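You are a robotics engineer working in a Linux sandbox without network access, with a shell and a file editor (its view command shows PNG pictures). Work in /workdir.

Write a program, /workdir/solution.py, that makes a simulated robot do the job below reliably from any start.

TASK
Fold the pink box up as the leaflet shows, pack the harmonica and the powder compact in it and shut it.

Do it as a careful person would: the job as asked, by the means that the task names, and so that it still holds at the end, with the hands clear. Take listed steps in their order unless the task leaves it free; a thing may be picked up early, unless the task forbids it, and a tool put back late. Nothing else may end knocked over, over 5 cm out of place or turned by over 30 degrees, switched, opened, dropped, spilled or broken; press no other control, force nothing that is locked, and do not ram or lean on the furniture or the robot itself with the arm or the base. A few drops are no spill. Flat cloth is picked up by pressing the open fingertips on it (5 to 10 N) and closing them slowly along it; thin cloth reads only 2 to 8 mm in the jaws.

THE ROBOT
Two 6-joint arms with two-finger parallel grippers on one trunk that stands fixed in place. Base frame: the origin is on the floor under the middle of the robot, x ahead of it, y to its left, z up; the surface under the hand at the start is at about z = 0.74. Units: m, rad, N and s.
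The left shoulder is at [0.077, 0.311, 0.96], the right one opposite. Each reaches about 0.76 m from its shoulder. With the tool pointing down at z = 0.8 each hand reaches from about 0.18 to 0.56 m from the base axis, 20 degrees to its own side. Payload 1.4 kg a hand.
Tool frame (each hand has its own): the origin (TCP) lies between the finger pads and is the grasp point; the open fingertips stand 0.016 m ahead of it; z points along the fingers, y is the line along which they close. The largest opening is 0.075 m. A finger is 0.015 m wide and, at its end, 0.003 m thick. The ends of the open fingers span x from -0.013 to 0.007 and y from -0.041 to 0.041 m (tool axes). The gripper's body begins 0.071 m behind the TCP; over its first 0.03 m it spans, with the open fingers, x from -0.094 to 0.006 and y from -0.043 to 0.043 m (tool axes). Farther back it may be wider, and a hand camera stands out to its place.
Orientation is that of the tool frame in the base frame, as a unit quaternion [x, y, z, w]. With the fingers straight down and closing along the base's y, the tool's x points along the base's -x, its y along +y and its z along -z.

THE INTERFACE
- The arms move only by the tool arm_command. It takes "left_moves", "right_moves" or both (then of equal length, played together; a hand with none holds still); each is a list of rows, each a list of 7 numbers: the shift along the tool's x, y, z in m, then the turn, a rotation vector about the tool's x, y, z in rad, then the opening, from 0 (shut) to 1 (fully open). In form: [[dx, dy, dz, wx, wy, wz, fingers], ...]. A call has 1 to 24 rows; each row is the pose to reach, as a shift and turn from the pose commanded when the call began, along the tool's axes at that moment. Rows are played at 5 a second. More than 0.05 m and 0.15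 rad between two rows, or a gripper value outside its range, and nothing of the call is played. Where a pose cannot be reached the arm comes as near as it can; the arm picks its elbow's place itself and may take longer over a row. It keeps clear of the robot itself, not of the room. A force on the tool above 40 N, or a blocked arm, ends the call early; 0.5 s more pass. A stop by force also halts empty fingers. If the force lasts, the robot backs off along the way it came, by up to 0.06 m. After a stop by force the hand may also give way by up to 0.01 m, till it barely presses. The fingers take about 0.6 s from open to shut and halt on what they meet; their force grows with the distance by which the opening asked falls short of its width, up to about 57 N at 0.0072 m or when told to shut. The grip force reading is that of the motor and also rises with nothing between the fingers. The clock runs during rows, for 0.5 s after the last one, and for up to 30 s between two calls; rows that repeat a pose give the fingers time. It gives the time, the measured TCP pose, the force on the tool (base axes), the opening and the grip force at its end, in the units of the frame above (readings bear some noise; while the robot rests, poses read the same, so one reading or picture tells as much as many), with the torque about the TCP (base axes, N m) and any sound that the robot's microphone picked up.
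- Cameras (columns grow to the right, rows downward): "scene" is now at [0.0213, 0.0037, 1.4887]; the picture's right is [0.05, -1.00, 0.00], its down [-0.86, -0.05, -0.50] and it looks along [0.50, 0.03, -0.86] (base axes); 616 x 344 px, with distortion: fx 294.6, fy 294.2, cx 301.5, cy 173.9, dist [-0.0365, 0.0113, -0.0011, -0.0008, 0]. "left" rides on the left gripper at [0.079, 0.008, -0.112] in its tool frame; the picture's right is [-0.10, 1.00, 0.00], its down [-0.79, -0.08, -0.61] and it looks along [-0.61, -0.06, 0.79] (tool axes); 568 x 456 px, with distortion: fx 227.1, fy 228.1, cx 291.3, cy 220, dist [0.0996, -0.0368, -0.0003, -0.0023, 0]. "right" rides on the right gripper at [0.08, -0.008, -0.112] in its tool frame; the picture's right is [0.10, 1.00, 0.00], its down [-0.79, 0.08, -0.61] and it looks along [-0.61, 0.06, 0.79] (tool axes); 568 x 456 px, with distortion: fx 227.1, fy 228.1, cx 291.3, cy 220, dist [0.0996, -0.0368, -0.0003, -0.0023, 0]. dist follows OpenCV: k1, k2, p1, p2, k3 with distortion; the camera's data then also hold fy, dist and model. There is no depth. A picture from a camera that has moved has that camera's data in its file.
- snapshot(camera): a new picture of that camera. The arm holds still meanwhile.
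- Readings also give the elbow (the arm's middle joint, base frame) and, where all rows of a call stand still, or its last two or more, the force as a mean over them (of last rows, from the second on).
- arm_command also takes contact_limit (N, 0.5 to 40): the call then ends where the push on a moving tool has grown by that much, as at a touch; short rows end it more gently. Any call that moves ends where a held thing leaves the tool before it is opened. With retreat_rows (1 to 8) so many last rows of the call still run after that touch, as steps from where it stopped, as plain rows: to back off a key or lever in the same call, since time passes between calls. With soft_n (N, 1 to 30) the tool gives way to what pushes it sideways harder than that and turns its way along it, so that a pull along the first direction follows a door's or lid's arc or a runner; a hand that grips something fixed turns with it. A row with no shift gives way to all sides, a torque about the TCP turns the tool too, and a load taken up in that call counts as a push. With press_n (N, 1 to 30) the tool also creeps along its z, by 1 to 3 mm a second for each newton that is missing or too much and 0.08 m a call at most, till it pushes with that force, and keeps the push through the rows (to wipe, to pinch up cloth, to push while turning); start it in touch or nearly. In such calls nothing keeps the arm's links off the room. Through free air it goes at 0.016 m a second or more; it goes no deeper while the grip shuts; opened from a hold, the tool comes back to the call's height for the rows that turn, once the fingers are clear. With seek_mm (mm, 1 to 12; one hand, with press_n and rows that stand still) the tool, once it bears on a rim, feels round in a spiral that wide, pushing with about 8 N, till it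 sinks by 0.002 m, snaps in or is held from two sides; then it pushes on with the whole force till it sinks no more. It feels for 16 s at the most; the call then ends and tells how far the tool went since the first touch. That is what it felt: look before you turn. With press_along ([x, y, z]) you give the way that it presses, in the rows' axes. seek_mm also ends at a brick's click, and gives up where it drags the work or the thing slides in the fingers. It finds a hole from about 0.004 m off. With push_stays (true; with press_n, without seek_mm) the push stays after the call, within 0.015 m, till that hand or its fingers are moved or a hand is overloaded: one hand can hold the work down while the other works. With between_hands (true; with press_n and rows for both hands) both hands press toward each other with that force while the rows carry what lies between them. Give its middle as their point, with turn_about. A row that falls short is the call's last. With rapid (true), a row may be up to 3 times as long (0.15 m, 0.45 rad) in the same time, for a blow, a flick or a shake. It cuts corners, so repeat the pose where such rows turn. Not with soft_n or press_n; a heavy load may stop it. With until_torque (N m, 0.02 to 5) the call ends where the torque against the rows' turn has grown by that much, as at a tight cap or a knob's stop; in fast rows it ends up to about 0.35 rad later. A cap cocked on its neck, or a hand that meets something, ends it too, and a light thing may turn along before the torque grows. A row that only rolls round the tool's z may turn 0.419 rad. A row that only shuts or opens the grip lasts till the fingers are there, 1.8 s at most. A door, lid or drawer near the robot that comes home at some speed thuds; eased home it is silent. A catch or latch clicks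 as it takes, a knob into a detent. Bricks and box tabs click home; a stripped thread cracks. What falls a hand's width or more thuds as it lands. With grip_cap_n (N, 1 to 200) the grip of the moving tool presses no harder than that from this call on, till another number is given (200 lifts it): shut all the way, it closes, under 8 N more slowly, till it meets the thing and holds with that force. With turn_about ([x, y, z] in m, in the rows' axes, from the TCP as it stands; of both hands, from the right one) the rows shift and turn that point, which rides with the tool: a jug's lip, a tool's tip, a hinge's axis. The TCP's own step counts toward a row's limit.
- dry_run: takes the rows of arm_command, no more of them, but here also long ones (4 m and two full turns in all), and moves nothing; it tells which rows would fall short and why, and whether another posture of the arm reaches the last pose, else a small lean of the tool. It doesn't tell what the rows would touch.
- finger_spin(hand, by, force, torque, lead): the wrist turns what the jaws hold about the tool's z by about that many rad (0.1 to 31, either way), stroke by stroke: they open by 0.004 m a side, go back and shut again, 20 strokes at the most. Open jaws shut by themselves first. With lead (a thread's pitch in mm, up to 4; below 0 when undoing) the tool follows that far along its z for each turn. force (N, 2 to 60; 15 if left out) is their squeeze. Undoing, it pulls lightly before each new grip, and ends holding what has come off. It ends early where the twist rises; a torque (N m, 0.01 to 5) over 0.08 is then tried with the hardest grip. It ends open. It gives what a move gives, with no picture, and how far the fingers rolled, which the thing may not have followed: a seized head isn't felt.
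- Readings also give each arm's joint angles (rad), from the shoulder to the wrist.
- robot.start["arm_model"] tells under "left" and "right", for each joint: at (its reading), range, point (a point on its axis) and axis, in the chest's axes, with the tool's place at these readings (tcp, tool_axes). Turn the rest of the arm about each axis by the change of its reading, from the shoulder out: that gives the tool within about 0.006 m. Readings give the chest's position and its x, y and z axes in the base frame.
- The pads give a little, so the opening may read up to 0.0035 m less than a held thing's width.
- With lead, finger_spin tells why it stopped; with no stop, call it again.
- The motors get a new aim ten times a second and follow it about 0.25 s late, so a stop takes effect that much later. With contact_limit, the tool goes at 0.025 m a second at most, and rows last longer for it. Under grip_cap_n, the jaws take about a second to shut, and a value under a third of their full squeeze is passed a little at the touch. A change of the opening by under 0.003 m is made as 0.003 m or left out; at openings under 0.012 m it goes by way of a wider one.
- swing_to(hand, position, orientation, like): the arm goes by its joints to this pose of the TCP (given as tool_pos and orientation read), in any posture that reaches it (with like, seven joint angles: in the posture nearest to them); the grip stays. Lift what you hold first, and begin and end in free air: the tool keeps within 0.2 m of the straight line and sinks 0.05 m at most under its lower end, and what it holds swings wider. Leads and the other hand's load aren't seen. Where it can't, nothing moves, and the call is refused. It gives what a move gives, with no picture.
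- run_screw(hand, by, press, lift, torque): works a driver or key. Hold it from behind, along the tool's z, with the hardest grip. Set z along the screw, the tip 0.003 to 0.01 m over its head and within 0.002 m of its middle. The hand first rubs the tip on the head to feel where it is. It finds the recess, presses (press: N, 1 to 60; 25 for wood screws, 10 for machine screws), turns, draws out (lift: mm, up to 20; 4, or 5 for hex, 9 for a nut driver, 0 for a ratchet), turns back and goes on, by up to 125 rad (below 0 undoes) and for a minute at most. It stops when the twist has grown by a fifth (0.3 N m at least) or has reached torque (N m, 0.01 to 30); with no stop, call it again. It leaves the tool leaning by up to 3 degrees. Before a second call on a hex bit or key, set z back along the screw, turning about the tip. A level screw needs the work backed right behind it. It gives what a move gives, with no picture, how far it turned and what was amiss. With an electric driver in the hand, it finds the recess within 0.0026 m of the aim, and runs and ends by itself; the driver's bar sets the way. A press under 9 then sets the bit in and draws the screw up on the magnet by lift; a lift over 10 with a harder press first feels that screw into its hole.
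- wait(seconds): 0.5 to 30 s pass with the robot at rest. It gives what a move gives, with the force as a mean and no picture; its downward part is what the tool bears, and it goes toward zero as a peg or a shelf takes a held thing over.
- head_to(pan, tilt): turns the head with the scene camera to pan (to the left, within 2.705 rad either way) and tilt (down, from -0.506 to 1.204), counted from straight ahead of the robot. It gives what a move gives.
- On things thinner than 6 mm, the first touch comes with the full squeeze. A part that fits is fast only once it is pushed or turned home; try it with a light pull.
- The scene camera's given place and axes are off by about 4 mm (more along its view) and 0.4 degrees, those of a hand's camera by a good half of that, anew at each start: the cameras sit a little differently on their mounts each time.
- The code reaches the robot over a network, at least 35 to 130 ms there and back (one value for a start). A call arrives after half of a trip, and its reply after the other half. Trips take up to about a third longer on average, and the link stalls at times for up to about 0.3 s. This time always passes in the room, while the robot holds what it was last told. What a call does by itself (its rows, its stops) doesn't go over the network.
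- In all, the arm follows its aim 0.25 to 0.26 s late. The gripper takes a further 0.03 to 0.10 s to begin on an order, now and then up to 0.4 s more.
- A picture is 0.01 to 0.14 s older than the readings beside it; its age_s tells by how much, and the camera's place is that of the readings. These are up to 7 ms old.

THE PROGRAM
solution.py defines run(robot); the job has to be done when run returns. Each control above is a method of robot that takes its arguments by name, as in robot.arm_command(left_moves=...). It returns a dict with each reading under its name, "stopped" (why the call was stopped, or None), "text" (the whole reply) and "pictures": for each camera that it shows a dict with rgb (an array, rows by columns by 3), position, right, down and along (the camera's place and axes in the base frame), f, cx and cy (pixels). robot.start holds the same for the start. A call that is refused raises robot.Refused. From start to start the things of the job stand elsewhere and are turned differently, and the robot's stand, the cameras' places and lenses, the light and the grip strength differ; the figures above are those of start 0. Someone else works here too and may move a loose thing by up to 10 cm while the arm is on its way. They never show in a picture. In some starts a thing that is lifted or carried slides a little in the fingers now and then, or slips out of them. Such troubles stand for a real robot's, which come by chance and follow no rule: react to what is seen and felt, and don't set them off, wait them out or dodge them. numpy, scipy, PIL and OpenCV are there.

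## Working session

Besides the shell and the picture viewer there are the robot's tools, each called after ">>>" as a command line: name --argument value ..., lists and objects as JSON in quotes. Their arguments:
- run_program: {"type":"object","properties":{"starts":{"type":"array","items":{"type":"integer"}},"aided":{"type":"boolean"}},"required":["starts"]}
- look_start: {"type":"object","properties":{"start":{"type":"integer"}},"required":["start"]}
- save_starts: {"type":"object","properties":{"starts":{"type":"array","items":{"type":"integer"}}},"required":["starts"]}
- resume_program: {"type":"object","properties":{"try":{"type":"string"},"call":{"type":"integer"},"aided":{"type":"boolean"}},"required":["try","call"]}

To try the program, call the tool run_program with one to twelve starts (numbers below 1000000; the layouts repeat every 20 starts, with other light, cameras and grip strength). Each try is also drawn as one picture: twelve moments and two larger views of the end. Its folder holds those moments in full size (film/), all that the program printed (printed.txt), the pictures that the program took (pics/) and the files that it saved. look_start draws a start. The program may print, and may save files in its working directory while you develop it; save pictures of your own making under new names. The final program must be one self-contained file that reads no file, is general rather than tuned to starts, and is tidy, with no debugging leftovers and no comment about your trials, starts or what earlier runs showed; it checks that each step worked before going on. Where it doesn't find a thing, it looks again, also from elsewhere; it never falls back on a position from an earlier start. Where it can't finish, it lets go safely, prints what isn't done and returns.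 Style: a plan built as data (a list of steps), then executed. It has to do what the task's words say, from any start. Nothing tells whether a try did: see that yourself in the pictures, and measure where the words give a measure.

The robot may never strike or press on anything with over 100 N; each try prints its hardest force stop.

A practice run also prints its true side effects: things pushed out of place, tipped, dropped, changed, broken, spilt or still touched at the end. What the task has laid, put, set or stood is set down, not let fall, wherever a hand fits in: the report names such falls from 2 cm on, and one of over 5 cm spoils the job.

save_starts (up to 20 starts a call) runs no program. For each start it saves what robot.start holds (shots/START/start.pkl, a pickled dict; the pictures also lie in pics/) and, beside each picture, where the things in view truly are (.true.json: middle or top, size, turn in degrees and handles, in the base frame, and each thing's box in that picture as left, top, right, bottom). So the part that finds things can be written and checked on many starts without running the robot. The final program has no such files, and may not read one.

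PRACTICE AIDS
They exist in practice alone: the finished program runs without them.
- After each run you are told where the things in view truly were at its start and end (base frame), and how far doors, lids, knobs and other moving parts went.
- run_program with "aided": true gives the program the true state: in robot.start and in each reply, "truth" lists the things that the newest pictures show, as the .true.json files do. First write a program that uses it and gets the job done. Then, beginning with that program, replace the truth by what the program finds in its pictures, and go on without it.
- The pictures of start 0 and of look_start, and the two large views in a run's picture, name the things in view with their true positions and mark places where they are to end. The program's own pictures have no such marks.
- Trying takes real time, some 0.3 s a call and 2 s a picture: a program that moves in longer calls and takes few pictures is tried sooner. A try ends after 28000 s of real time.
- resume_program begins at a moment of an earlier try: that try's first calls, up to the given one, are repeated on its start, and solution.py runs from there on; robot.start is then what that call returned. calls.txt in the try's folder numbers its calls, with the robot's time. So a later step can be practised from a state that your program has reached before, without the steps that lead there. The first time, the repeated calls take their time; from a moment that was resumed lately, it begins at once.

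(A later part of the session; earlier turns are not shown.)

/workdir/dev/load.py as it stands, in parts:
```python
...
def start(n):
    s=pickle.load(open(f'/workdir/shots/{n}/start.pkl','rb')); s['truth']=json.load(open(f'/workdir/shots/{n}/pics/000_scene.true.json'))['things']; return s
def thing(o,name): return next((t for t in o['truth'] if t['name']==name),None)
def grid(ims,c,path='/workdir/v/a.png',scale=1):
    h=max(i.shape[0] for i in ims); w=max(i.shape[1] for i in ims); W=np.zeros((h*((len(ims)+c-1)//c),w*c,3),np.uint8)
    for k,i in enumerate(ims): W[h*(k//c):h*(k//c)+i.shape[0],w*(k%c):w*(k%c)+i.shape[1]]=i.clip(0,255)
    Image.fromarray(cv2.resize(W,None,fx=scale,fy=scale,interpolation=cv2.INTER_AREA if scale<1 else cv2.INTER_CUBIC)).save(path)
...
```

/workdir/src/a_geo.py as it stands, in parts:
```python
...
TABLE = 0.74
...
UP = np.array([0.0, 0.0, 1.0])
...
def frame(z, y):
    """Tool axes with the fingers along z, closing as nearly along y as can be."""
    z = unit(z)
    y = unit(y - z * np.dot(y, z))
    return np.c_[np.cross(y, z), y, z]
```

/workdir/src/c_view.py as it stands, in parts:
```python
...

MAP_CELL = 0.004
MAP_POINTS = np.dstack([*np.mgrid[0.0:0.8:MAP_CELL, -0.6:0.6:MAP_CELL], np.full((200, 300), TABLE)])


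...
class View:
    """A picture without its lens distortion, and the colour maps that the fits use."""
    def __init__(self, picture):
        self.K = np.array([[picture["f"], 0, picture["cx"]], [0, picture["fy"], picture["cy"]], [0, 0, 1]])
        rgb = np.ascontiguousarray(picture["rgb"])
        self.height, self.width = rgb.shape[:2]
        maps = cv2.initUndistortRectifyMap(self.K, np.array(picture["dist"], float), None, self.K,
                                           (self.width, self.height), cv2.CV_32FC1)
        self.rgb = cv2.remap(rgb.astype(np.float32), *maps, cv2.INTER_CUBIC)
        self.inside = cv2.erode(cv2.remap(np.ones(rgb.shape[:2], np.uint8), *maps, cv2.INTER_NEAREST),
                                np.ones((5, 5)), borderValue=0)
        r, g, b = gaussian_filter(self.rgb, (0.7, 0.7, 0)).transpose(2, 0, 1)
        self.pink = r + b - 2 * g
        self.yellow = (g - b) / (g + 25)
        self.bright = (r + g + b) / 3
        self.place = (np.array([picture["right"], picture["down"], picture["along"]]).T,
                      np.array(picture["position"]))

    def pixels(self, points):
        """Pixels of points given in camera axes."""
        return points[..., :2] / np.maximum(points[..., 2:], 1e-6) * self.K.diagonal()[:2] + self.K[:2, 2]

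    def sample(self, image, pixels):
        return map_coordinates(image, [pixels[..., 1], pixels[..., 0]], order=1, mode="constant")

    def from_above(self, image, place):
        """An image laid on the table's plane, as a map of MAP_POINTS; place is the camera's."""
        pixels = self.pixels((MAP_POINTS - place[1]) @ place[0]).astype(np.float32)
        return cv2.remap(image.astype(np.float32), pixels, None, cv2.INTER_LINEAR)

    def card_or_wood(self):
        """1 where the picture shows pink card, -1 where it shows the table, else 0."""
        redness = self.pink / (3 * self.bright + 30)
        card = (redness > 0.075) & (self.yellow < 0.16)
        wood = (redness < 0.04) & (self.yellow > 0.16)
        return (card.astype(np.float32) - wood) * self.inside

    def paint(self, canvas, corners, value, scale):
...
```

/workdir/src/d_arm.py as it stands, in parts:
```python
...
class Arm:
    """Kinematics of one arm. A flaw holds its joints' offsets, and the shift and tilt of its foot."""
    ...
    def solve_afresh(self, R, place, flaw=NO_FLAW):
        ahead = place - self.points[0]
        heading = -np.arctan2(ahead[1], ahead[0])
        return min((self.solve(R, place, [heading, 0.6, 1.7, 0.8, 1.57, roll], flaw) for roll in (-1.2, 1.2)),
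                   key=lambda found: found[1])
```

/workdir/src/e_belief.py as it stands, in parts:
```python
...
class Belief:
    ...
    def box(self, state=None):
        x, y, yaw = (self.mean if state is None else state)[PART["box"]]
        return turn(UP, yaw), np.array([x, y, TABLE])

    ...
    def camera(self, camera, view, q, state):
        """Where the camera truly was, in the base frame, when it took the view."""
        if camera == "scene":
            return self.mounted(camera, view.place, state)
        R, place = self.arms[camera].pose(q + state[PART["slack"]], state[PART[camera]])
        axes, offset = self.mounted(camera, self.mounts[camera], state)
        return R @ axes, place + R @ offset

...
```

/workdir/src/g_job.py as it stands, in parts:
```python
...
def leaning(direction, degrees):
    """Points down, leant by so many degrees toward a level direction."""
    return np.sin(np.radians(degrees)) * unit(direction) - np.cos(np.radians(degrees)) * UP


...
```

View /workdir/v/a.png

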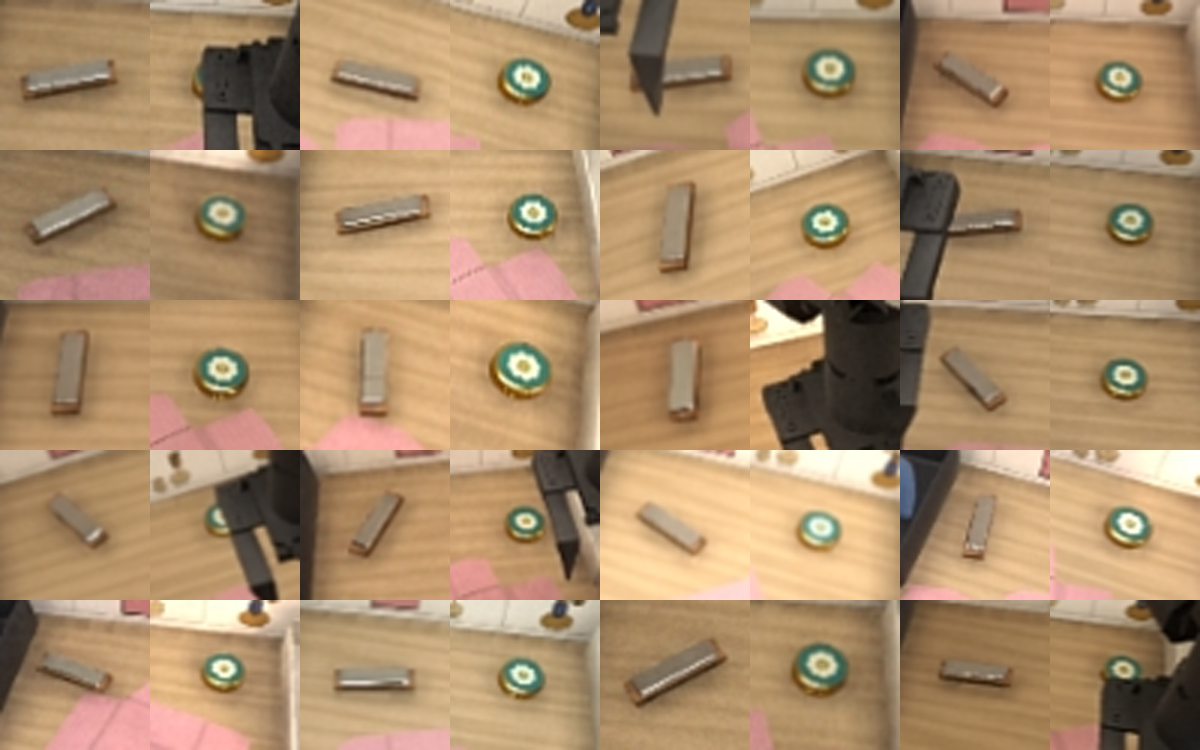

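```bash
cd /workdir && cat dev/clear.py; cat > /tmp/r.py <<'E'
exec(open('/workdir/dev/load.py').read())
s=start(10); arm=Arm(s,'left'); foot=arm.points[0]; print(foot,arm.low,arm.high)
for h in(3,40,85):
    out=[]
    for r in np.arange(0.46,0.68,0.02):
        for lean in range(0,70,2):
            z=leaning((1,0,0),lean); R=frame(z,np.array([0,1.,0])); p=np.r_[foot[:2]+(r,0),TABLE+h/1000]-z*0.016
            q,m=arm.solve_afresh(R,p)
            if m<0.001: break
        out.append(f'{r:.2f}:{lean}')
    print(h,*out); 
print(q)
for n in range(20):
    s=start(n); b=Arm(s,'left').points[0]; c=Arm(s,'right').points[0]; H=thing(s,'harmonica'); C=thing(s,'powder compact')
    d=np.array(H['centre'])-b; e=np.array(C['centre'])-c if C else np.zeros(3)
    print(n,f"r={np.hypot(*d[:2]):.3f} rel={(H['yaw']-np.degrees(np.arctan2(d[1],d[0]))+90)%180-90:.0f} rc={np.hypot(*e[:2]):.3f}",end=' | ')
names={}
for n in range(20):
    for cam in('scene','left','right'):
        for t in json.load(open(f'/workdir/shots/{n}/pics/000_{cam}.true.json'))['things']:
            if 'pink' not in t['name'] and 'centre' in t and 'size' in t: names.setdefault(t['name'],{})[n]=(t['centre'],t['size'],t['yaw'])
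print()
for k,v in names.items():
    c=np.array([x[0] for x in v.values()]); print(k,len(v),c.min(0),c.max(0),list(v.values())[0][1:])
E
OMP_NUM_THREADS=1 python3 /tmp/r.py
```

```text
"""hand-vs-card clearance; exec after the src code"""
def hand_cloud(g):
    P=[]
    for z in list(np.arange(16,-42,-4.))+[-42,-50]:
        xe=np.interp(-z,[-16,15,30,42],[-6,-35,-55,-94])
        for f in np.linspace(0,1,max(3,int((6-xe)/8))):
            t=3+(16-max(z,-42))*.364*(1-f*.85)
            P+=[(6+(xe-6)*f,s*(g/2+tt),z) for s in(-1,1) for tt in(0,t)]
    P+=[(x,y,z) for x in np.linspace(-94,6,11) for y in np.linspace(-43,43,9) for z in(-55,-71,-85,-100) if z==-55 or x in(-94,6) or abs(y)==43]
    P+=[(x,y,z) for x in np.linspace(62,100,5) for y in np.linspace(-21,21,5) for z in(-100,-115,-130)]+[(x,0,-110) for x in range(10,62,8)]
    P+=[(-44+29*np.cos(a),29*np.sin(a),z) for a in np.arange(0,6.2,.5) for z in range(-110,-200,-15)]
    return np.array(P,float)
def cloud(pose): return (hand_cloud(pose.gap)-pose.point)@pose.axes.T+pose.at
def card_gaps(P,angles):
    out={}
    for n,(R,t) in panel_poses({**dict.fromkeys(CREASES,0),**angles}).items():
        Q=(P-t)@R; best=1e9
        for piece in PANELS[n][3]:
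            C=np.array(piece,float); E=np.roll(C,-1,0)-C; d=Q[:,None,:2]-C; s=np.clip((d*E).sum(2)/(E*E).sum(1),0,1)
            dist=np.linalg.norm(d-s[...,None]*E,axis=2).min(1); cr=E[:,0]*d[...,1]-E[:,1]*d[...,0]
            dist[(cr>=0).all(1)|(cr<=0).all(1)]=0; dw=abs(Q[:,2]-1.5)-1.5
            best=min(best,np.where(dist>0,np.hypot(dist,np.maximum(dw,0)),dw).min())
        out[n]=best
    return out
def near(pose,angles,within=12): return {k:round(v) for k,v in {**card_gaps(cloud(pose),angles),'table':cloud(pose)[:,2].min()}.items() if v<within}
TRAY={'side+':88,'side-':88,'front ear+':90,'front ear-':90,'back ear+':90,'back ear-':90}
[0.0601 0.3001 0.9189] [-2.5831 -1.5359  0.0349 -1.5359  0.0349 -2.0595] [3.0194 2.0595 3.0543 1.5359 3.1067 2.0595]
3 0.46:0 0.48:0 0.50:2 0.52:6 0.54:12 0.56:16 0.58:20 0.60:24 0.62:30 0.64:34 0.66:38 0.68:44
40 0.46:0 0.48:0 0.50:4 0.52:8 0.54:12 0.56:16 0.58:22 0.60:26 0.62:30 0.64:34 0.66:40 0.68:44
85 0.46:0 0.48:2 0.50:6 0.52:10 0.54:14 0.56:18 0.58:22 0.60:28 0.62:32 0.64:36 0.66:40 0.68:46
[-0.0003  1.2941  0.5059  0.5387  1.5708 -0.    ]
0 r=0.555 rel=-65 rc=0.586 | 1 r=0.524 rel=-68 rc=0.545 | 2 r=0.433 rel=-76 rc=0.526 | 3 r=0.546 rel=70 rc=0.523 | 4 r=0.519 rel=-42 rc=0.571 | 5 r=0.428 rel=-76 rc=0.480 | 6 r=0.493 rel=3 rc=0.496 | 7 r=0.521 rel=-77 rc=0.579 | 8 r=0.523 rel=7 rc=0.525 | 9 r=0.459 rel=27 rc=0.481 | 10 r=0.541 rel=5 rc=0.567 | 11 r=0.536 rel=61 rc=0.531 | 12 r=0.537 rel=43 rc=0.561 | 13 r=0.530 rel=-17 rc=0.514 | 14 r=0.496 rel=77 rc=0.557 | 15 r=0.480 rel=18 rc=0.506 | 16 r=0.530 rel=69 rc=0.589 | 17 r=0.495 rel=-64 rc=0.504 | 18 r=0.457 rel=-43 rc=0.496 | 19 r=0.550 rel=-79 rc=0.589 | 
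harmonica 20 [0.487 0.121 0.749] [0.61  0.359 0.749] ([0.102, 0.027, 0.019], -73.0)
powder compact 20 [ 0.518 -0.267  0.748] [ 0.641 -0.073  0.748] ([0.056, 0.056, 0.017], -79.0)
cedar ring 17 [0.285 0.405 0.79 ] [0.385 0.605 0.79 ] ([0.048, 0.048, 0.016], -81.0)
folded orange t-shirt 17 [0.286 0.41  0.771] [0.386 0.61  0.771] ([0.189, 0.229, 0.021], -89.0)
folded red t-shirt 17 [0.285 0.402 0.75 ] [0.385 0.602 0.75 ] ([0.189, 0.229, 0.021], -91.0)
cedar block 17 [ 0.245 -0.535  0.779] [ 0.345 -0.335  0.779] ([0.07, 0.035, 0.018], -73.0)
brush 16 [ 0.32  -0.535  0.784] [ 0.37  -0.335  0.784] ([0.09, 0.033, 0.027], -88.0)
folded grey shorts 16 [ 0.286 -0.532  0.763] [ 0.336 -0.332  0.763] ([0.223, 0.2, 0.015], -89.0)
folded black shorts 15 [ 0.273 -0.542  0.747] [ 0.323 -0.342  0.747] ([0.223, 0.2, 0.015], -91.0)
tub 10 [0.517 0.43  0.777] [0.567 0.53  0.777] ([0.29, 0.218, 0.075], -90.0)
white tray 7 [ 0.517 -0.51   0.765] [ 0.567 -0.31   0.765] ([0.29, 0.218, 0.05], -90.0)
```

```bash
cd /workdir && cat > /tmp/r.py <<'E'
exec(open('/workdir/dev/load.py').read())
ims=[]
for n in range(20):
    s=start(n); T={}
    for cam in('scene','left','right'):
        for t in json.load(open(f'/workdir/shots/{n}/pics/000_{cam}.true.json'))['things']: T[t['name']]=t
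    off=None
    for nm,c in(('folded red t-shirt',(0.335,0.502)),('folded grey shorts',(0.336,-0.432)),('cedar ring',(0.335,0.505))):
        if nm in T: off=np.round((np.array(T[nm]['centre'][:2])-c)*1000); break
    print(n,off,end=' | ')
    if n in(3,7,16,6):
        V_=View(s['pictures']['scene']); ims.append(V_.from_above(V_.rgb,V_.place)[::-1,::-1])
print()
for k,t in T.items():
    if 'pink' not in k: print(k,t.get('centre'),t.get('size'),t.get('yaw'),t.get('foot_top_z'))
grid(ims,2,scale=2)
E
OMP_NUM_THREADS=1 python3 /tmp/r.py; cat dev/col.py
```

```text
0 [50.  0.] | 1 [  0. -50.] | 2 [-50.  50.] | 3 [   0. -100.] | 4 [ 0. 50.] | 5 [-50.  50.] | 6 [-50. -50.] | 7 [  0. 100.] | 8 [0. 0.] | 9 [-50.   0.] | 10 [0. 0.] | 11 [  0. -50.] | 12 [  0. -50.] | 13 [  0. -50.] | 14 [0. 0.] | 15 [-50. -50.] | 16 [  0. 100.] | 17 [-50. -50.] | 18 [-50.   0.] | 19 [50.  0.] | 
harmonica [0.604, 0.217, 0.749] [0.102, 0.027, 0.019] -88.0 [0.74, 0.759]
powder compact [0.641, -0.204, 0.748] [0.056, 0.056, 0.017] -53.0 [0.74, 0.757]
cedar ring [0.385, 0.505, 0.79] [0.048, 0.048, 0.016] -81.0 [0.782, 0.798]
folded orange t-shirt [0.386, 0.51, 0.771] [0.189, 0.229, 0.021] -89.0 [0.761, 0.782]
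folded red t-shirt [0.385, 0.502, 0.75] [0.189, 0.229, 0.021] -91.0 [0.738, 0.762]
cedar block [0.345, -0.435, 0.779] [0.07, 0.035, 0.018] -73.0 [0.77, 0.788]
SPH=np.array([[0, 0, -36, 7, -102, 20], [0, 0, -40, 0, -145, 28], [0, 0, -83, 30, -83, 12], [0, 0, -76, -24, -79, 16], [0, 0, -16, 40, -77, 5], [0, 0, -8, -28, -81, 15], [0, 1, -7, 0, 17, 8], [0, 1, 3, 3, -7, 6], [0, 1, 2, 16, -51, 9], [0, 1, -48, 21, -33, 1], [0, 1, -90, 21, -51, 2], [0, 0, 86, -1, -122, 12], [1, 0, -47, 2, -172, 29], [2, 0, -115, -3, -163, 32], [2, 0, -114, -2, -192, 28], [3, 0, -42, -1, -234, 48], [3, 0, -37, -1, -290, 37], [3, 0, -35, 7, -357, 33], [3, 0, -8, -22, -437, 35]],float)
def balls(K,q,g):
    q=np.array(q,float); F=[]
    for j,val in ((None,0),(5,0),(4,np.pi/2),(3,0)):
        if j is not None: q[j]=val
        F.append(K.fk(q))
    C=[];r=[]
    for f,fi,x,y,z,rr in SPH:
        for sg in ((1,-1) if fi else (1,)):
            p,R=F[int(f)]; C.append(p+R@np.array([x,sg*(y+fi*37.5*g),z])/1000); r.append(rr/1000)
    return np.array(C),np.array(r)
def gap_arms(a,b): return (np.linalg.norm(a[0][:,None]-b[0][None],axis=2)-a[1][:,None]-b[1][None]).min()
def gap_stand(a):
    C,r=a; dx=C[:,0]-0.163; dz=np.maximum(C[:,2]-0.863,0.70-C[:,2])
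    return (np.hypot(np.maximum(dx,0),np.maximum(dz,0))+np.minimum(np.maximum(dx,dz),0)-r).min()
```

View /workdir/v/a.png

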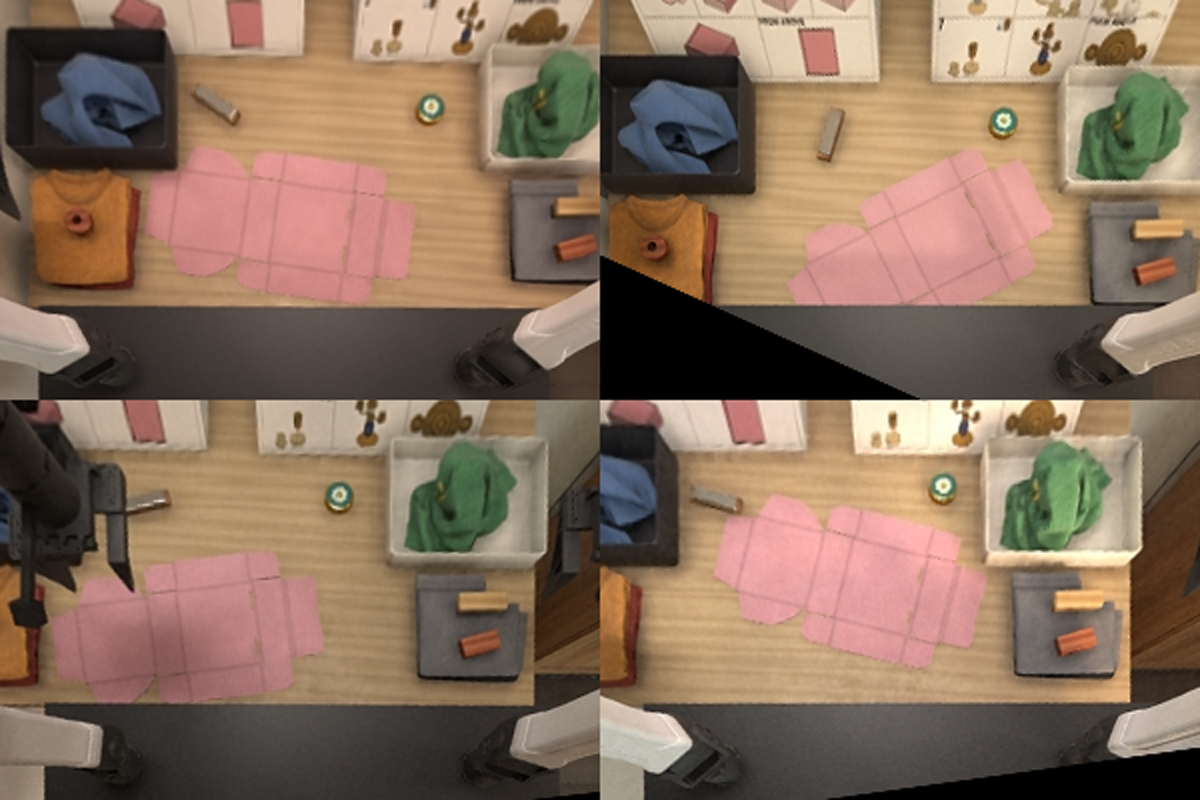

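```bash
cd /workdir
cat > /tmp/r.py <<'E'
exec(open('/workdir/dev/load.py').read())
np.set_printoptions(precision=2)
for n in range(20):
  s=start(n); H=thing(s,'harmonica'); C=thing(s,'powder compact'); line=f'{n:2d}'
  for cam in('scene','left'):
    W=View(s['pictures'][cam]); red=W.pink/(3*W.bright+30); r,g,b=gaussian_filter(W.rgb,(0.7,0.7,0)).transpose(2,0,1); teal=(g-r)/(g+r+25)
    def at(img,P): return np.median(W.sample(img,W.pixels((np.array(P)-W.place[1])@W.place[0])))
    d=np.array([np.cos(np.radians(H['yaw'])),np.sin(np.radians(H['yaw'])),0]); e=np.cross(UP,d); c=np.array(H['centre'])
    top=[c+d*t+[0,0,.009] for t in np.arange(-.03,.031,.01)]; wood=[c+d*t+e*k for t in(-.03,0,.03) for k in(-.04,.04)]
    if cam=='scene':
        line+=f' H y{at(W.yellow,top):.2f} r{at(red,top):.3f} b{at(W.bright,top):.0f} wood y{at(W.yellow,wood):.2f} r{at(red,wood):.3f} b{at(W.bright,wood):.0f} t{at(teal,wood):.2f}'
        if C: ring=[np.array(C['centre'])+[.021*np.cos(a),.021*np.sin(a),.008] for a in np.arange(0,6.2,.4)]; line+=f' C t{at(teal,ring):.2f} H t{at(teal,top):.2f}'
  print(line)
E
OMP_NUM_THREADS=1 python3 /tmp/r.py; grep -rn "heard" runs/*/printed.txt | head -3; python3 -c "
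import pickle;S=pickle.load(open('/workdir/runs/073_start10/state_327.pkl','rb'));print(S['H']['reading'].keys())"
```

```text
 0 H y0.11 r-0.018 b132 wood y0.24 r-0.022 b130 t-0.09 C t-0.02 H t-0.03
 1 H y0.15 r-0.015 b141 wood y0.23 r-0.020 b159 t-0.09 C t0.08 H t-0.05
 2 H y0.13 r-0.017 b120 wood y0.24 r-0.021 b138 t-0.09 C t0.04 H t-0.05
 3 H y0.16 r0.001 b126 wood y0.25 r0.004 b133 t-0.12 C t-0.03 H t-0.08
 4 H y0.11 r-0.005 b127 wood y0.22 r-0.017 b122 t-0.09 C t-0.00 H t-0.04
 5 H y0.14 r-0.009 b138 wood y0.22 r-0.019 b171 t-0.09 C t-0.02 H t-0.06
 6 H y0.15 r-0.013 b141 wood y0.24 r-0.019 b158 t-0.09 C t0.11 H t-0.06
 7 H y0.12 r-0.009 b112 wood y0.23 r-0.017 b133 t-0.09 C t0.06 H t-0.05
 8 H y0.14 r-0.008 b125 wood y0.26 r-0.012 b133 t-0.11 C t0.07 H t-0.06
 9 H y0.13 r-0.016 b156 wood y0.26 r-0.012 b170 t-0.11 C t0.11 H t-0.05
10 H y0.18 r-0.016 b135 wood y0.29 r-0.004 b130 t-0.13 C t-0.06 H t-0.07
11 H y0.14 r-0.010 b123 wood y0.24 r-0.018 b135 t-0.10 C t0.04 H t-0.06
12 H y0.15 r-0.007 b119 wood y0.26 r-0.019 b137 t-0.10 C t-0.04 H t-0.06
13 H y0.15 r-0.007 b128 wood y0.26 r-0.006 b137 t-0.12 C t0.06 H t-0.07
14 H y0.15 r-0.012 b176 wood y0.23 r-0.016 b196 t-0.09 C t0.01 H t-0.06
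15 H y0.14 r-0.001 b132 wood y0.22 r-0.010 b149 t-0.09 C t0.02 H t-0.07
16 H y0.12 r-0.019 b137 wood y0.22 r-0.004 b148 t-0.10 C t0.06 H t-0.04
17 H y0.13 r-0.023 b146 wood y0.22 r-0.024 b155 t-0.08 C t0.07 H t-0.04
18 H y0.13 r-0.011 b113 wood y0.25 r-0.021 b133 t-0.09 C t0.04 H t-0.05
19 H y0.14 r-0.015 b118 wood y0.28 r-0.016 b115 t-0.12 C t0.02 H t-0.05
runs/061_start10/printed.txt:3:  #206 ! heard: click, click
dict_keys(['stopped', 'text', 'clock', 'left_tool_pos', 'left_orientation', 'left_force', 'left_wrist_torque', 'left_finger_gap', 'left_grip_force', 'left_joint angles', 'left_elbow', 'right_tool_pos', 'right_orientation', 'right_force', 'right_wrist_torque', 'right_finger_gap', 'right_grip_force', 'right_joint angles', 'right_elbow', "left joints allow a turn about the tool's z of", 'chest position', 'chest axes', 'head pan, tilt', 'truth', 'pictures'])
```

```bash
cd /workdir && python3 - <<'E'
p='src/c_view.py'; s=open(p).read()
s=s.replace('''MAP_CELL = 0.004
MAP_POINTS = np.dstack([*np.mgrid[0.0:0.8:MAP_CELL, -0.6:0.6:MAP_CELL], np.full((200, 300), TABLE)])
''','''def level_grid(centre, half, cell, height=0.0):
    """Points of a level rectangle, so high above the table; rows run along x, columns along y."""
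    x, y = np.meshgrid(*[np.arange(c - h, c + h, cell) for c, h in zip(centre, half)], indexing="ij")
    return np.dstack([x, y, np.full(x.shape, TABLE + height)])


MAP_CELL = 0.004
MAP_POINTS = level_grid((0.4, 0), (0.4, 0.6), MAP_CELL)
''')
s=s.replace('''        self.bright = (r + g + b) / 3
''','''        self.teal = (g - r) / (g + r + 25)
        self.bright = (r + g + b) / 3
        self.redness = self.pink / (3 * self.bright + 30)
''')
s=s.replace('''    def from_above(self, image, place):
        """An image laid on the table's plane, as a map of MAP_POINTS; place is the camera's."""
        pixels = self.pixels((MAP_POINTS - place[1]) @ place[0]).astype(np.float32)''','''    def from_above(self, image, place, points=MAP_POINTS):
        """An image as a map of these points; place is the camera's."""
        pixels = self.pixels((points - place[1]) @ place[0]).astype(np.float32)''')
s=s.replace('''        redness = self.pink / (3 * self.bright + 30)
        card = (redness > 0.075) & (self.yellow < 0.16)
        wood = (redness < 0.04) & (self.yellow > 0.16)
        return (card.astype(np.float32) - wood) * self.inside
''','''        card = (self.redness > 0.075) & (self.yellow < 0.16)
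        wood = (self.redness < 0.04) & (self.yellow > 0.16)
        return (card.astype(np.float32) - wood) * self.inside

    def beyond_wood(self, image):
        """A colour map, counted from the value that it has on the table."""
        wood = self.card_or_wood() < 0
        return image - np.median(image[wood] if wood.any() else image)

    def steel(self):
        """How much each pixel looks like bare metal, from 0 to 1."""
        pale = np.clip(-self.beyond_wood(self.yellow) / 0.06 - 0.3, 0, 1)
        return pale * (self.redness < 0.035) * (self.bright > 55) * (self.teal < 0.03) * self.inside

    def enamel(self):
        """How much each pixel looks like green enamel, from 0 to 1."""
        return np.clip(self.beyond_wood(self.teal) / 0.07 - 0.8, 0, 1) * (self.bright > 30) * self.inside
''')
open(p,'w').write(s)
E
cat > src/j_things.py <<'E'


# ---------------------------------------------------------------- the things to pack

FINE_CELL = 0.0015


def balanced(marked, *unmarked):
    """A pattern whose match is the mean of a map over one region, less its mean over each of some others."""
    return (marked / marked.sum() - sum(region / region.sum() for region in unmarked)).astype(np.float32)


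def harmonica_pattern(along, across):
    return balanced((along < 42) & (across < 10), (along < 64) & (across < 28) & ((along > 48) | (across > 14)))


def compact_pattern(along, across):
    radius = np.hypot(along, across)
    return balanced((radius > 16) & (radius < 24), (radius > 28) & (radius < 40), radius < 8)


@dataclass(frozen=True)
class Thing:
    """A thing to pack: its size (mm), how its top looks, the hand that takes it and its berth in the box."""
    name: str
    length: float
    width: float
    height: float
    mark: object
    pattern: object
    hand: str
    berth: tuple
    berth_axes: np.ndarray

    @property
    def round(self):
        return self.length == self.width

    def seek(self, view, camera, centre, half, floor=0.0):
        """Its (x, y, yaw) within a rectangle, or None; camera is the true place of the view's camera."""
        points = level_grid(centre, np.add(half, 0.072), FINE_CELL, (floor + self.height) / 1000)
        marks = view.from_above(self.mark(view), camera, points)
        x, y = np.mgrid[-47:48, -47:48] * FINE_CELL * 1000
        best, turns = (0.0, None), [0.0] if self.round else np.arange(0, np.pi, 0.15)
        for finer in ([], []) if self.round else (np.arange(-0.12, 0.13, 0.03), []):
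            for yaw in turns:
                c, s = np.cos(yaw), np.sin(yaw)
                scores = cv2.matchTemplate(marks, self.pattern(abs(c * x + s * y), abs(c * y - s * x)), cv2.TM_CCORR)
                i, j = np.unravel_index(gaussian_filter(scores, 1.5).argmax(), scores.shape)
                best = max(best, (scores[i, j], (*points[i + 47, j + 47, :2], yaw)), key=lambda found: found[0])
            turns = np.add(finer, best[1][2]) if best[1] else []
        Thing.score = best[0]
        return np.array(best[1]) if best[0] > 0.45 else None


HARMONICA = Thing("harmonica", 102, 27, 19, View.steel, harmonica_pattern, "left", (0, 29), frame(leaning(U, 11), V))
COMPACT = Thing("powder compact", 56, 56, 17, View.enamel, compact_pattern, "right", (0, -25), frame(leaning(V, 9), -U))
THINGS = (HARMONICA, COMPACT)
E
cat > /tmp/r.py <<'E'
exec(open('/workdir/dev/load.py').read())
np.set_printoptions(precision=1)
t0=time.time()
for n in range(20):
  s=start(n); line=f'{n:2d}'
  for cam in('scene','left','right'):
    W=View(s['pictures'][cam]); tr={t['name']:t for t in json.load(open(f'/workdir/shots/{n}/pics/000_{cam}.true.json'))['things']}
    for T in THINGS:
        f=T.seek(W,W.place,(0.45,0.03),(0.25,0.42)); t=thing(s,T.name)
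        if f is None: line+=f' {cam[0]}{T.name[0]}:-{Thing.score:.2f}'+('!' if T.name in tr else '')
        else: line+=f" {cam[0]}{T.name[0]}:{Thing.score:.2f}({np.hypot(*(f[:2]-t['centre'][:2]))*1000:.0f}"+('' if T.round else f",{(np.degrees(f[2])-t['yaw']+90)%180-90:.0f}")+')'
  print(line)
print(time.time()-t0)
E
OMP_NUM_THREADS=1 python3 /tmp/r.py
```

```text
 0 sh:0.94(9,-0) sp:-0.13! lh:0.57(111,73) lp:0.67(71) rh:0.74(493,63) rp:0.82(10)
 1 sh:0.93(10,-3) sp:0.65(8) lh:0.94(19,4) lp:-0.11! rh:0.76(511,1) rp:-0.01!
 2 sh:0.65(10,8) sp:0.70(5) lh:0.89(2,1) lp:0.81(12) rh:0.71(154,-54) rp:-0.45!
 3 sh:0.94(9,0) sp:0.46(14) lh:0.63(265,34) lp:-0.16! rh:0.70(561,-40) rp:-0.18!
 4 sh:0.92(10,2) sp:0.78(9) lh:0.96(22,-1) lp:-0.05! rh:0.73(130,-87) rp:-0.05!
 5 sh:0.94(14,0) sp:0.50(16) lh:0.99(12,-1) lp:-0.23! rh:0.64(498,-48) rp:0.66(11)
 6 sh:0.88(6,0) sp:-0.22! lh:0.90(12,0) lp:-0.37! rh:0.94(41,12) rp:-0.01!
 7 sh:0.70(66,63) sp:0.47(7) lh:0.94(38,-3) lp:-0.41! rh:0.80(492,-51) rp:-0.16!
 8 sh:0.98(5,-2) sp:0.62(3) lh:0.64(254,87) lp:-0.15! rh:0.77(562,7) rp:-0.08!
 9 sh:0.96(2,-1) sp:0.51(4) lh:0.86(51,1) lp:-0.12! rh:0.75(359,70) rp:0.62(26)
10 sh:0.98(13,1) sp:-0.19! lh:0.91(10,2) lp:-0.12! rh:0.72(658,-77) rp:0.93(24)
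11 sh:0.95(8,-2) sp:0.59(6) lh:0.92(29,-5) lp:0.88(59) rh:0.70(24,-2) rp:-0.02!
12 sh:0.94(4,-0) sp:-0.23! lh:0.77(7,-0) lp:-0.20! rh:0.99(24,3) rp:0.83(20)
13 sh:0.90(3,1) sp:-0.44! lh:0.62(314,-63) lp:-0.10! rh:0.94(25,-8) rp:0.67(27)
14 sh:0.92(8,-2) sp:-0.05! lh:0.72(85,62) lp:-0.29! rh:0.77(585,22) rp:-0.03!
15 sh:0.91(9,-0) sp:0.47(6) lh:0.66(161,-65) lp:-0.24! rh:0.71(431,39) rp:0.63(49)
16 sh:0.90(3,-3) sp:-0.44! lh:0.84(5,-6) lp:0.68(40) rh:0.66(325,-8) rp:-0.14!
17 sh:0.92(11,2) sp:-0.24! lh:0.95(42,-0) lp:-0.08! rh:0.89(59,-2) rp:-0.04!
18 sh:0.94(1,1) sp:0.78(7) lh:0.59(195,27) lp:0.67(42) rh:0.84(565,67) rp:-0.04!
19 sh:0.93(1,-3) sp:0.50(2) lh:0.55(411,-44) lp:-0.14! rh:0.94(28,-3) rp:0.78(18)
12.158148050308228
```

```bash
cd /workdir && cat > src/j_things.py <<'E'


# ---------------------------------------------------------------- the things to pack

FINE_CELL = 0.0015


def harmonica_regions(along, across):
    return (along < 43) & (across < 10), (along < 68) & (across < 32) & ((along > 50) | (across > 15))


def compact_regions(along, across):
    radius = np.hypot(along, across)
    return (radius > 16) & (radius < 24), (radius > 29) & (radius < 46)


def mean_over(image, region):
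    """The mean of an image over a region, for each place of the region within it."""
    return cv2.matchTemplate(image, (region / region.sum()).astype(np.float32), cv2.TM_CCORR)


@dataclass(frozen=True)
class Thing:
    """A thing to pack: its size (mm), how it looks, the hand that takes it and its berth in the box.

    `mark` maps its top's colour in a view; `regions` gives where that colour is and the ground around it."""
    name: str
    length: float
    width: float
    height: float
    mark: object
    regions: object
    hand: str
    berth: tuple
    berth_axes: np.ndarray

    @property
    def round(self):
        return self.length == self.width

    def seek(self, view, camera, centre, half, floor=0.0):
        """Its (x, y, yaw) within a rectangle, or None; camera is the true place of the view's camera."""
        points = level_grid(centre, np.add(half, 0.072), FINE_CELL, (floor + self.height) / 1000)
        marks = view.from_above(self.mark(view), camera, points)
        ground = view.from_above(abs(view.card_or_wood()), camera, points) * (1 - marks)
        x, y = np.mgrid[-47:48, -47:48] * FINE_CELL * 1000

        def match(yaw):
            c, s = np.cos(yaw), np.sin(yaw)
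            top, around = self.regions(abs(c * x + s * y), abs(c * y - s * x))
            scores = gaussian_filter(mean_over(marks, top) * mean_over(ground, around), 1.0)
            i, j = np.unravel_index(scores.argmax(), scores.shape)
            return scores[i, j], *points[i + 47, j + 47, :2], yaw

        best = match(0.0)
        for turns in () if self.round else (np.arange(0.15, np.pi, 0.15), np.arange(-0.12, 0.13, 0.03)):
            best = max(best, *map(match, best[3] + turns))
        Thing.score = best[0]
        return np.array(best[1:]) if best[0] > 0.45 else None


HARMONICA = Thing("harmonica", 102, 27, 19, View.steel, harmonica_regions, "left", (0, 29), frame(leaning(U, 11), V))
COMPACT = Thing("powder compact", 56, 56, 17, View.enamel, compact_regions, "right", (0, -25), frame(leaning(V, 9), -U))
THINGS = (HARMONICA, COMPACT)
E
sed -i 's|self.beyond_wood(self.teal) / 0.07 - 0.8|self.beyond_wood(self.teal) / 0.05 - 0.8|' src/c_view.py; sed -i 's/:-{Thing/:~{Thing/' /tmp/r.py; OMP_NUM_THREADS=1 python3 /tmp/r.py
```

```text
 0 sh:0.95(9,-0) sp:~0.26! lh:~0.44! lp:0.69(69) rh:~0.43! rp:0.97(10)
 1 sh:0.92(9,1) sp:0.97(8) lh:0.95(19,4) lp:~0.22! rh:0.64(518,3) rp:~0.23!
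 2 sh:0.65(191,-7) sp:0.96(5) lh:0.84(2,3) lp:0.94(12) rh:0.64(677,87) rp:~0.36!
 3 sh:0.93(9,0) sp:0.94(12) lh:0.65(265,34) lp:~0.20! rh:0.60(187,41) rp:~0.28!
 4 sh:0.93(10,0) sp:0.93(9) lh:0.61(26,-1) lp:~0.18! rh:0.57(643,72) rp:~0.26!
 5 sh:0.93(14,0) sp:0.96(15) lh:0.96(12,-1) lp:~0.14! rh:0.59(333,-17) rp:0.70(11)
 6 sh:0.84(6,0) sp:0.97(2) lh:0.66(12,-3) lp:~0.24! rh:0.78(40,17) rp:~0.23!
 7 sh:0.65(140,-13) sp:0.96(7) lh:0.91(38,-1) lp:0.49(41) rh:0.56(619,76) rp:~0.24!
 8 sh:0.96(5,-2) sp:0.97(3) lh:0.64(255,87) lp:~0.34! rh:0.56(175,-89) rp:~0.29!
 9 sh:0.90(2,1) sp:0.97(4) lh:0.64(253,71) lp:~0.20! rh:0.58(355,70) rp:0.62(25)
10 sh:0.96(13,1) sp:~0.41! lh:0.77(13,-1) lp:~0.30! rh:0.71(532,-73) rp:0.97(24)
11 sh:0.92(8,-2) sp:0.95(6) lh:0.90(29,-5) lp:0.96(59) rh:0.59(105,45) rp:~0.23!
12 sh:0.94(4,-0) sp:~0.40! lh:0.62(264,61) lp:~0.11! rh:0.96(24,3) rp:0.96(20)
13 sh:0.87(3,1) sp:0.85(0) lh:0.64(314,-63) lp:~0.19! rh:0.78(25,-8) rp:0.84(27)
14 sh:0.91(8,-2) sp:0.94(11) lh:0.49(363,21) lp:0.89(57) rh:0.62(606,22) rp:~0.22!
15 sh:0.89(9,-0) sp:0.94(6) lh:0.61(297,77) lp:~0.22! rh:0.60(389,87) rp:0.78(49)
16 sh:0.85(3,-3) sp:0.96(4) lh:0.51(412,4) lp:0.85(40) rh:0.56(310,-30) rp:~0.41!
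17 sh:0.92(11,-0) sp:0.96(7) lh:0.92(42,2) lp:~0.29! rh:0.68(63,-3) rp:~0.21!
18 sh:0.93(1,3) sp:0.96(7) lh:0.58(282,-39) lp:0.54(44) rh:0.57(200,-35) rp:~0.31!
19 sh:0.91(1,-3) sp:0.68(3) lh:~0.38! lp:0.50(60) rh:0.79(29,-3) rp:0.93(18)
16.90511178970337
```

```bash
cd /workdir && python3 - <<'E'
p='src/j_things.py'; s=open(p).read()
s=s.replace('''            c, s = np.cos(yaw), np.sin(yaw)
            top, around = self.regions(abs(c * x + s * y), abs(c * y - s * x))
            scores = gaussian_filter(mean_over(marks, top) * mean_over(ground, around), 1.0)
''','''            along, across = np.cos(yaw) * x + np.sin(yaw) * y, np.cos(yaw) * y - np.sin(yaw) * x
            top, around = self.regions(abs(along), abs(across))
            free = np.minimum(mean_over(ground, around & (across > 0)), mean_over(ground, around & (across < 0)))
            scores = gaussian_filter(mean_over(marks, top) * free, 1.0)
''')
open(p,'w').write(s)
E
OMP_NUM_THREADS=1 python3 /tmp/r.py | sed 's/ [lrs][hp]:~0.[0-4][0-9]!\?//g'
```

```text
 0 sh:0.93(9,-0) rp:0.97(10)
 1 sh:0.91(9,1) sp:0.96(8) lh:0.94(19,4) rh:0.63(518,3)
 2 sh:0.58(8,8) sp:0.96(5) lh:0.83(3,-0) lp:0.94(12) rh:0.62(676,89)
 3 sh:0.92(9,0) sp:0.93(13)
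 4 sh:0.91(10,0) sp:0.93(9) rh:0.53(641,63)
 5 sh:0.92(14,0) sp:0.96(15) lh:0.96(12,-1) rh:0.49(622,82) rp:0.46(11)
 6 sh:0.84(6,0) sp:0.96(2) lh:0.49(13,0) rh:0.67(38,17)
 7 sh:0.62(15,-4) sp:0.95(7) lh:0.90(38,-1) rh:0.53(668,76)
 8 sh:0.95(5,-2) sp:0.97(3)
 9 sh:0.88(1,-1) sp:0.97(4) lh:0.53(62,1) rh:0.53(541,75)
10 sh:0.95(13,1) lh:0.64(13,-5) rh:0.69(532,-70) rp:0.97(24)
11 sh:0.92(8,-2) sp:0.95(6) lh:0.88(30,-5) lp:0.94(59) rh:0.47(126,24)
12 sh:0.93(4,-0) lh:0.55(6,-0) rh:0.95(24,3) rp:0.96(20)
13 sh:0.86(3,1) sp:0.76(2) rh:0.72(26,-4) rp:0.84(27)
14 sh:0.90(8,-2) sp:0.94(11) lp:0.88(57) rh:0.49(606,22)
15 sh:0.89(9,-0) sp:0.94(6) lh:0.54(313,-9) rh:0.50(601,80) rp:0.78(49)
16 sh:0.77(2,-3) sp:0.95(4) lh:0.45(3,-20) lp:0.85(38) rh:0.45(719,-70)
17 sh:0.90(9,-0) sp:0.95(7) lh:0.90(42,2) rh:0.59(63,-2)
18 sh:0.92(1,3) sp:0.96(7) rh:0.45(143,-59)
19 sh:0.90(1,-3) sp:0.61(5) lp:0.49(60) rh:0.64(32,-4) rp:0.93(18)
18.700026035308838
```

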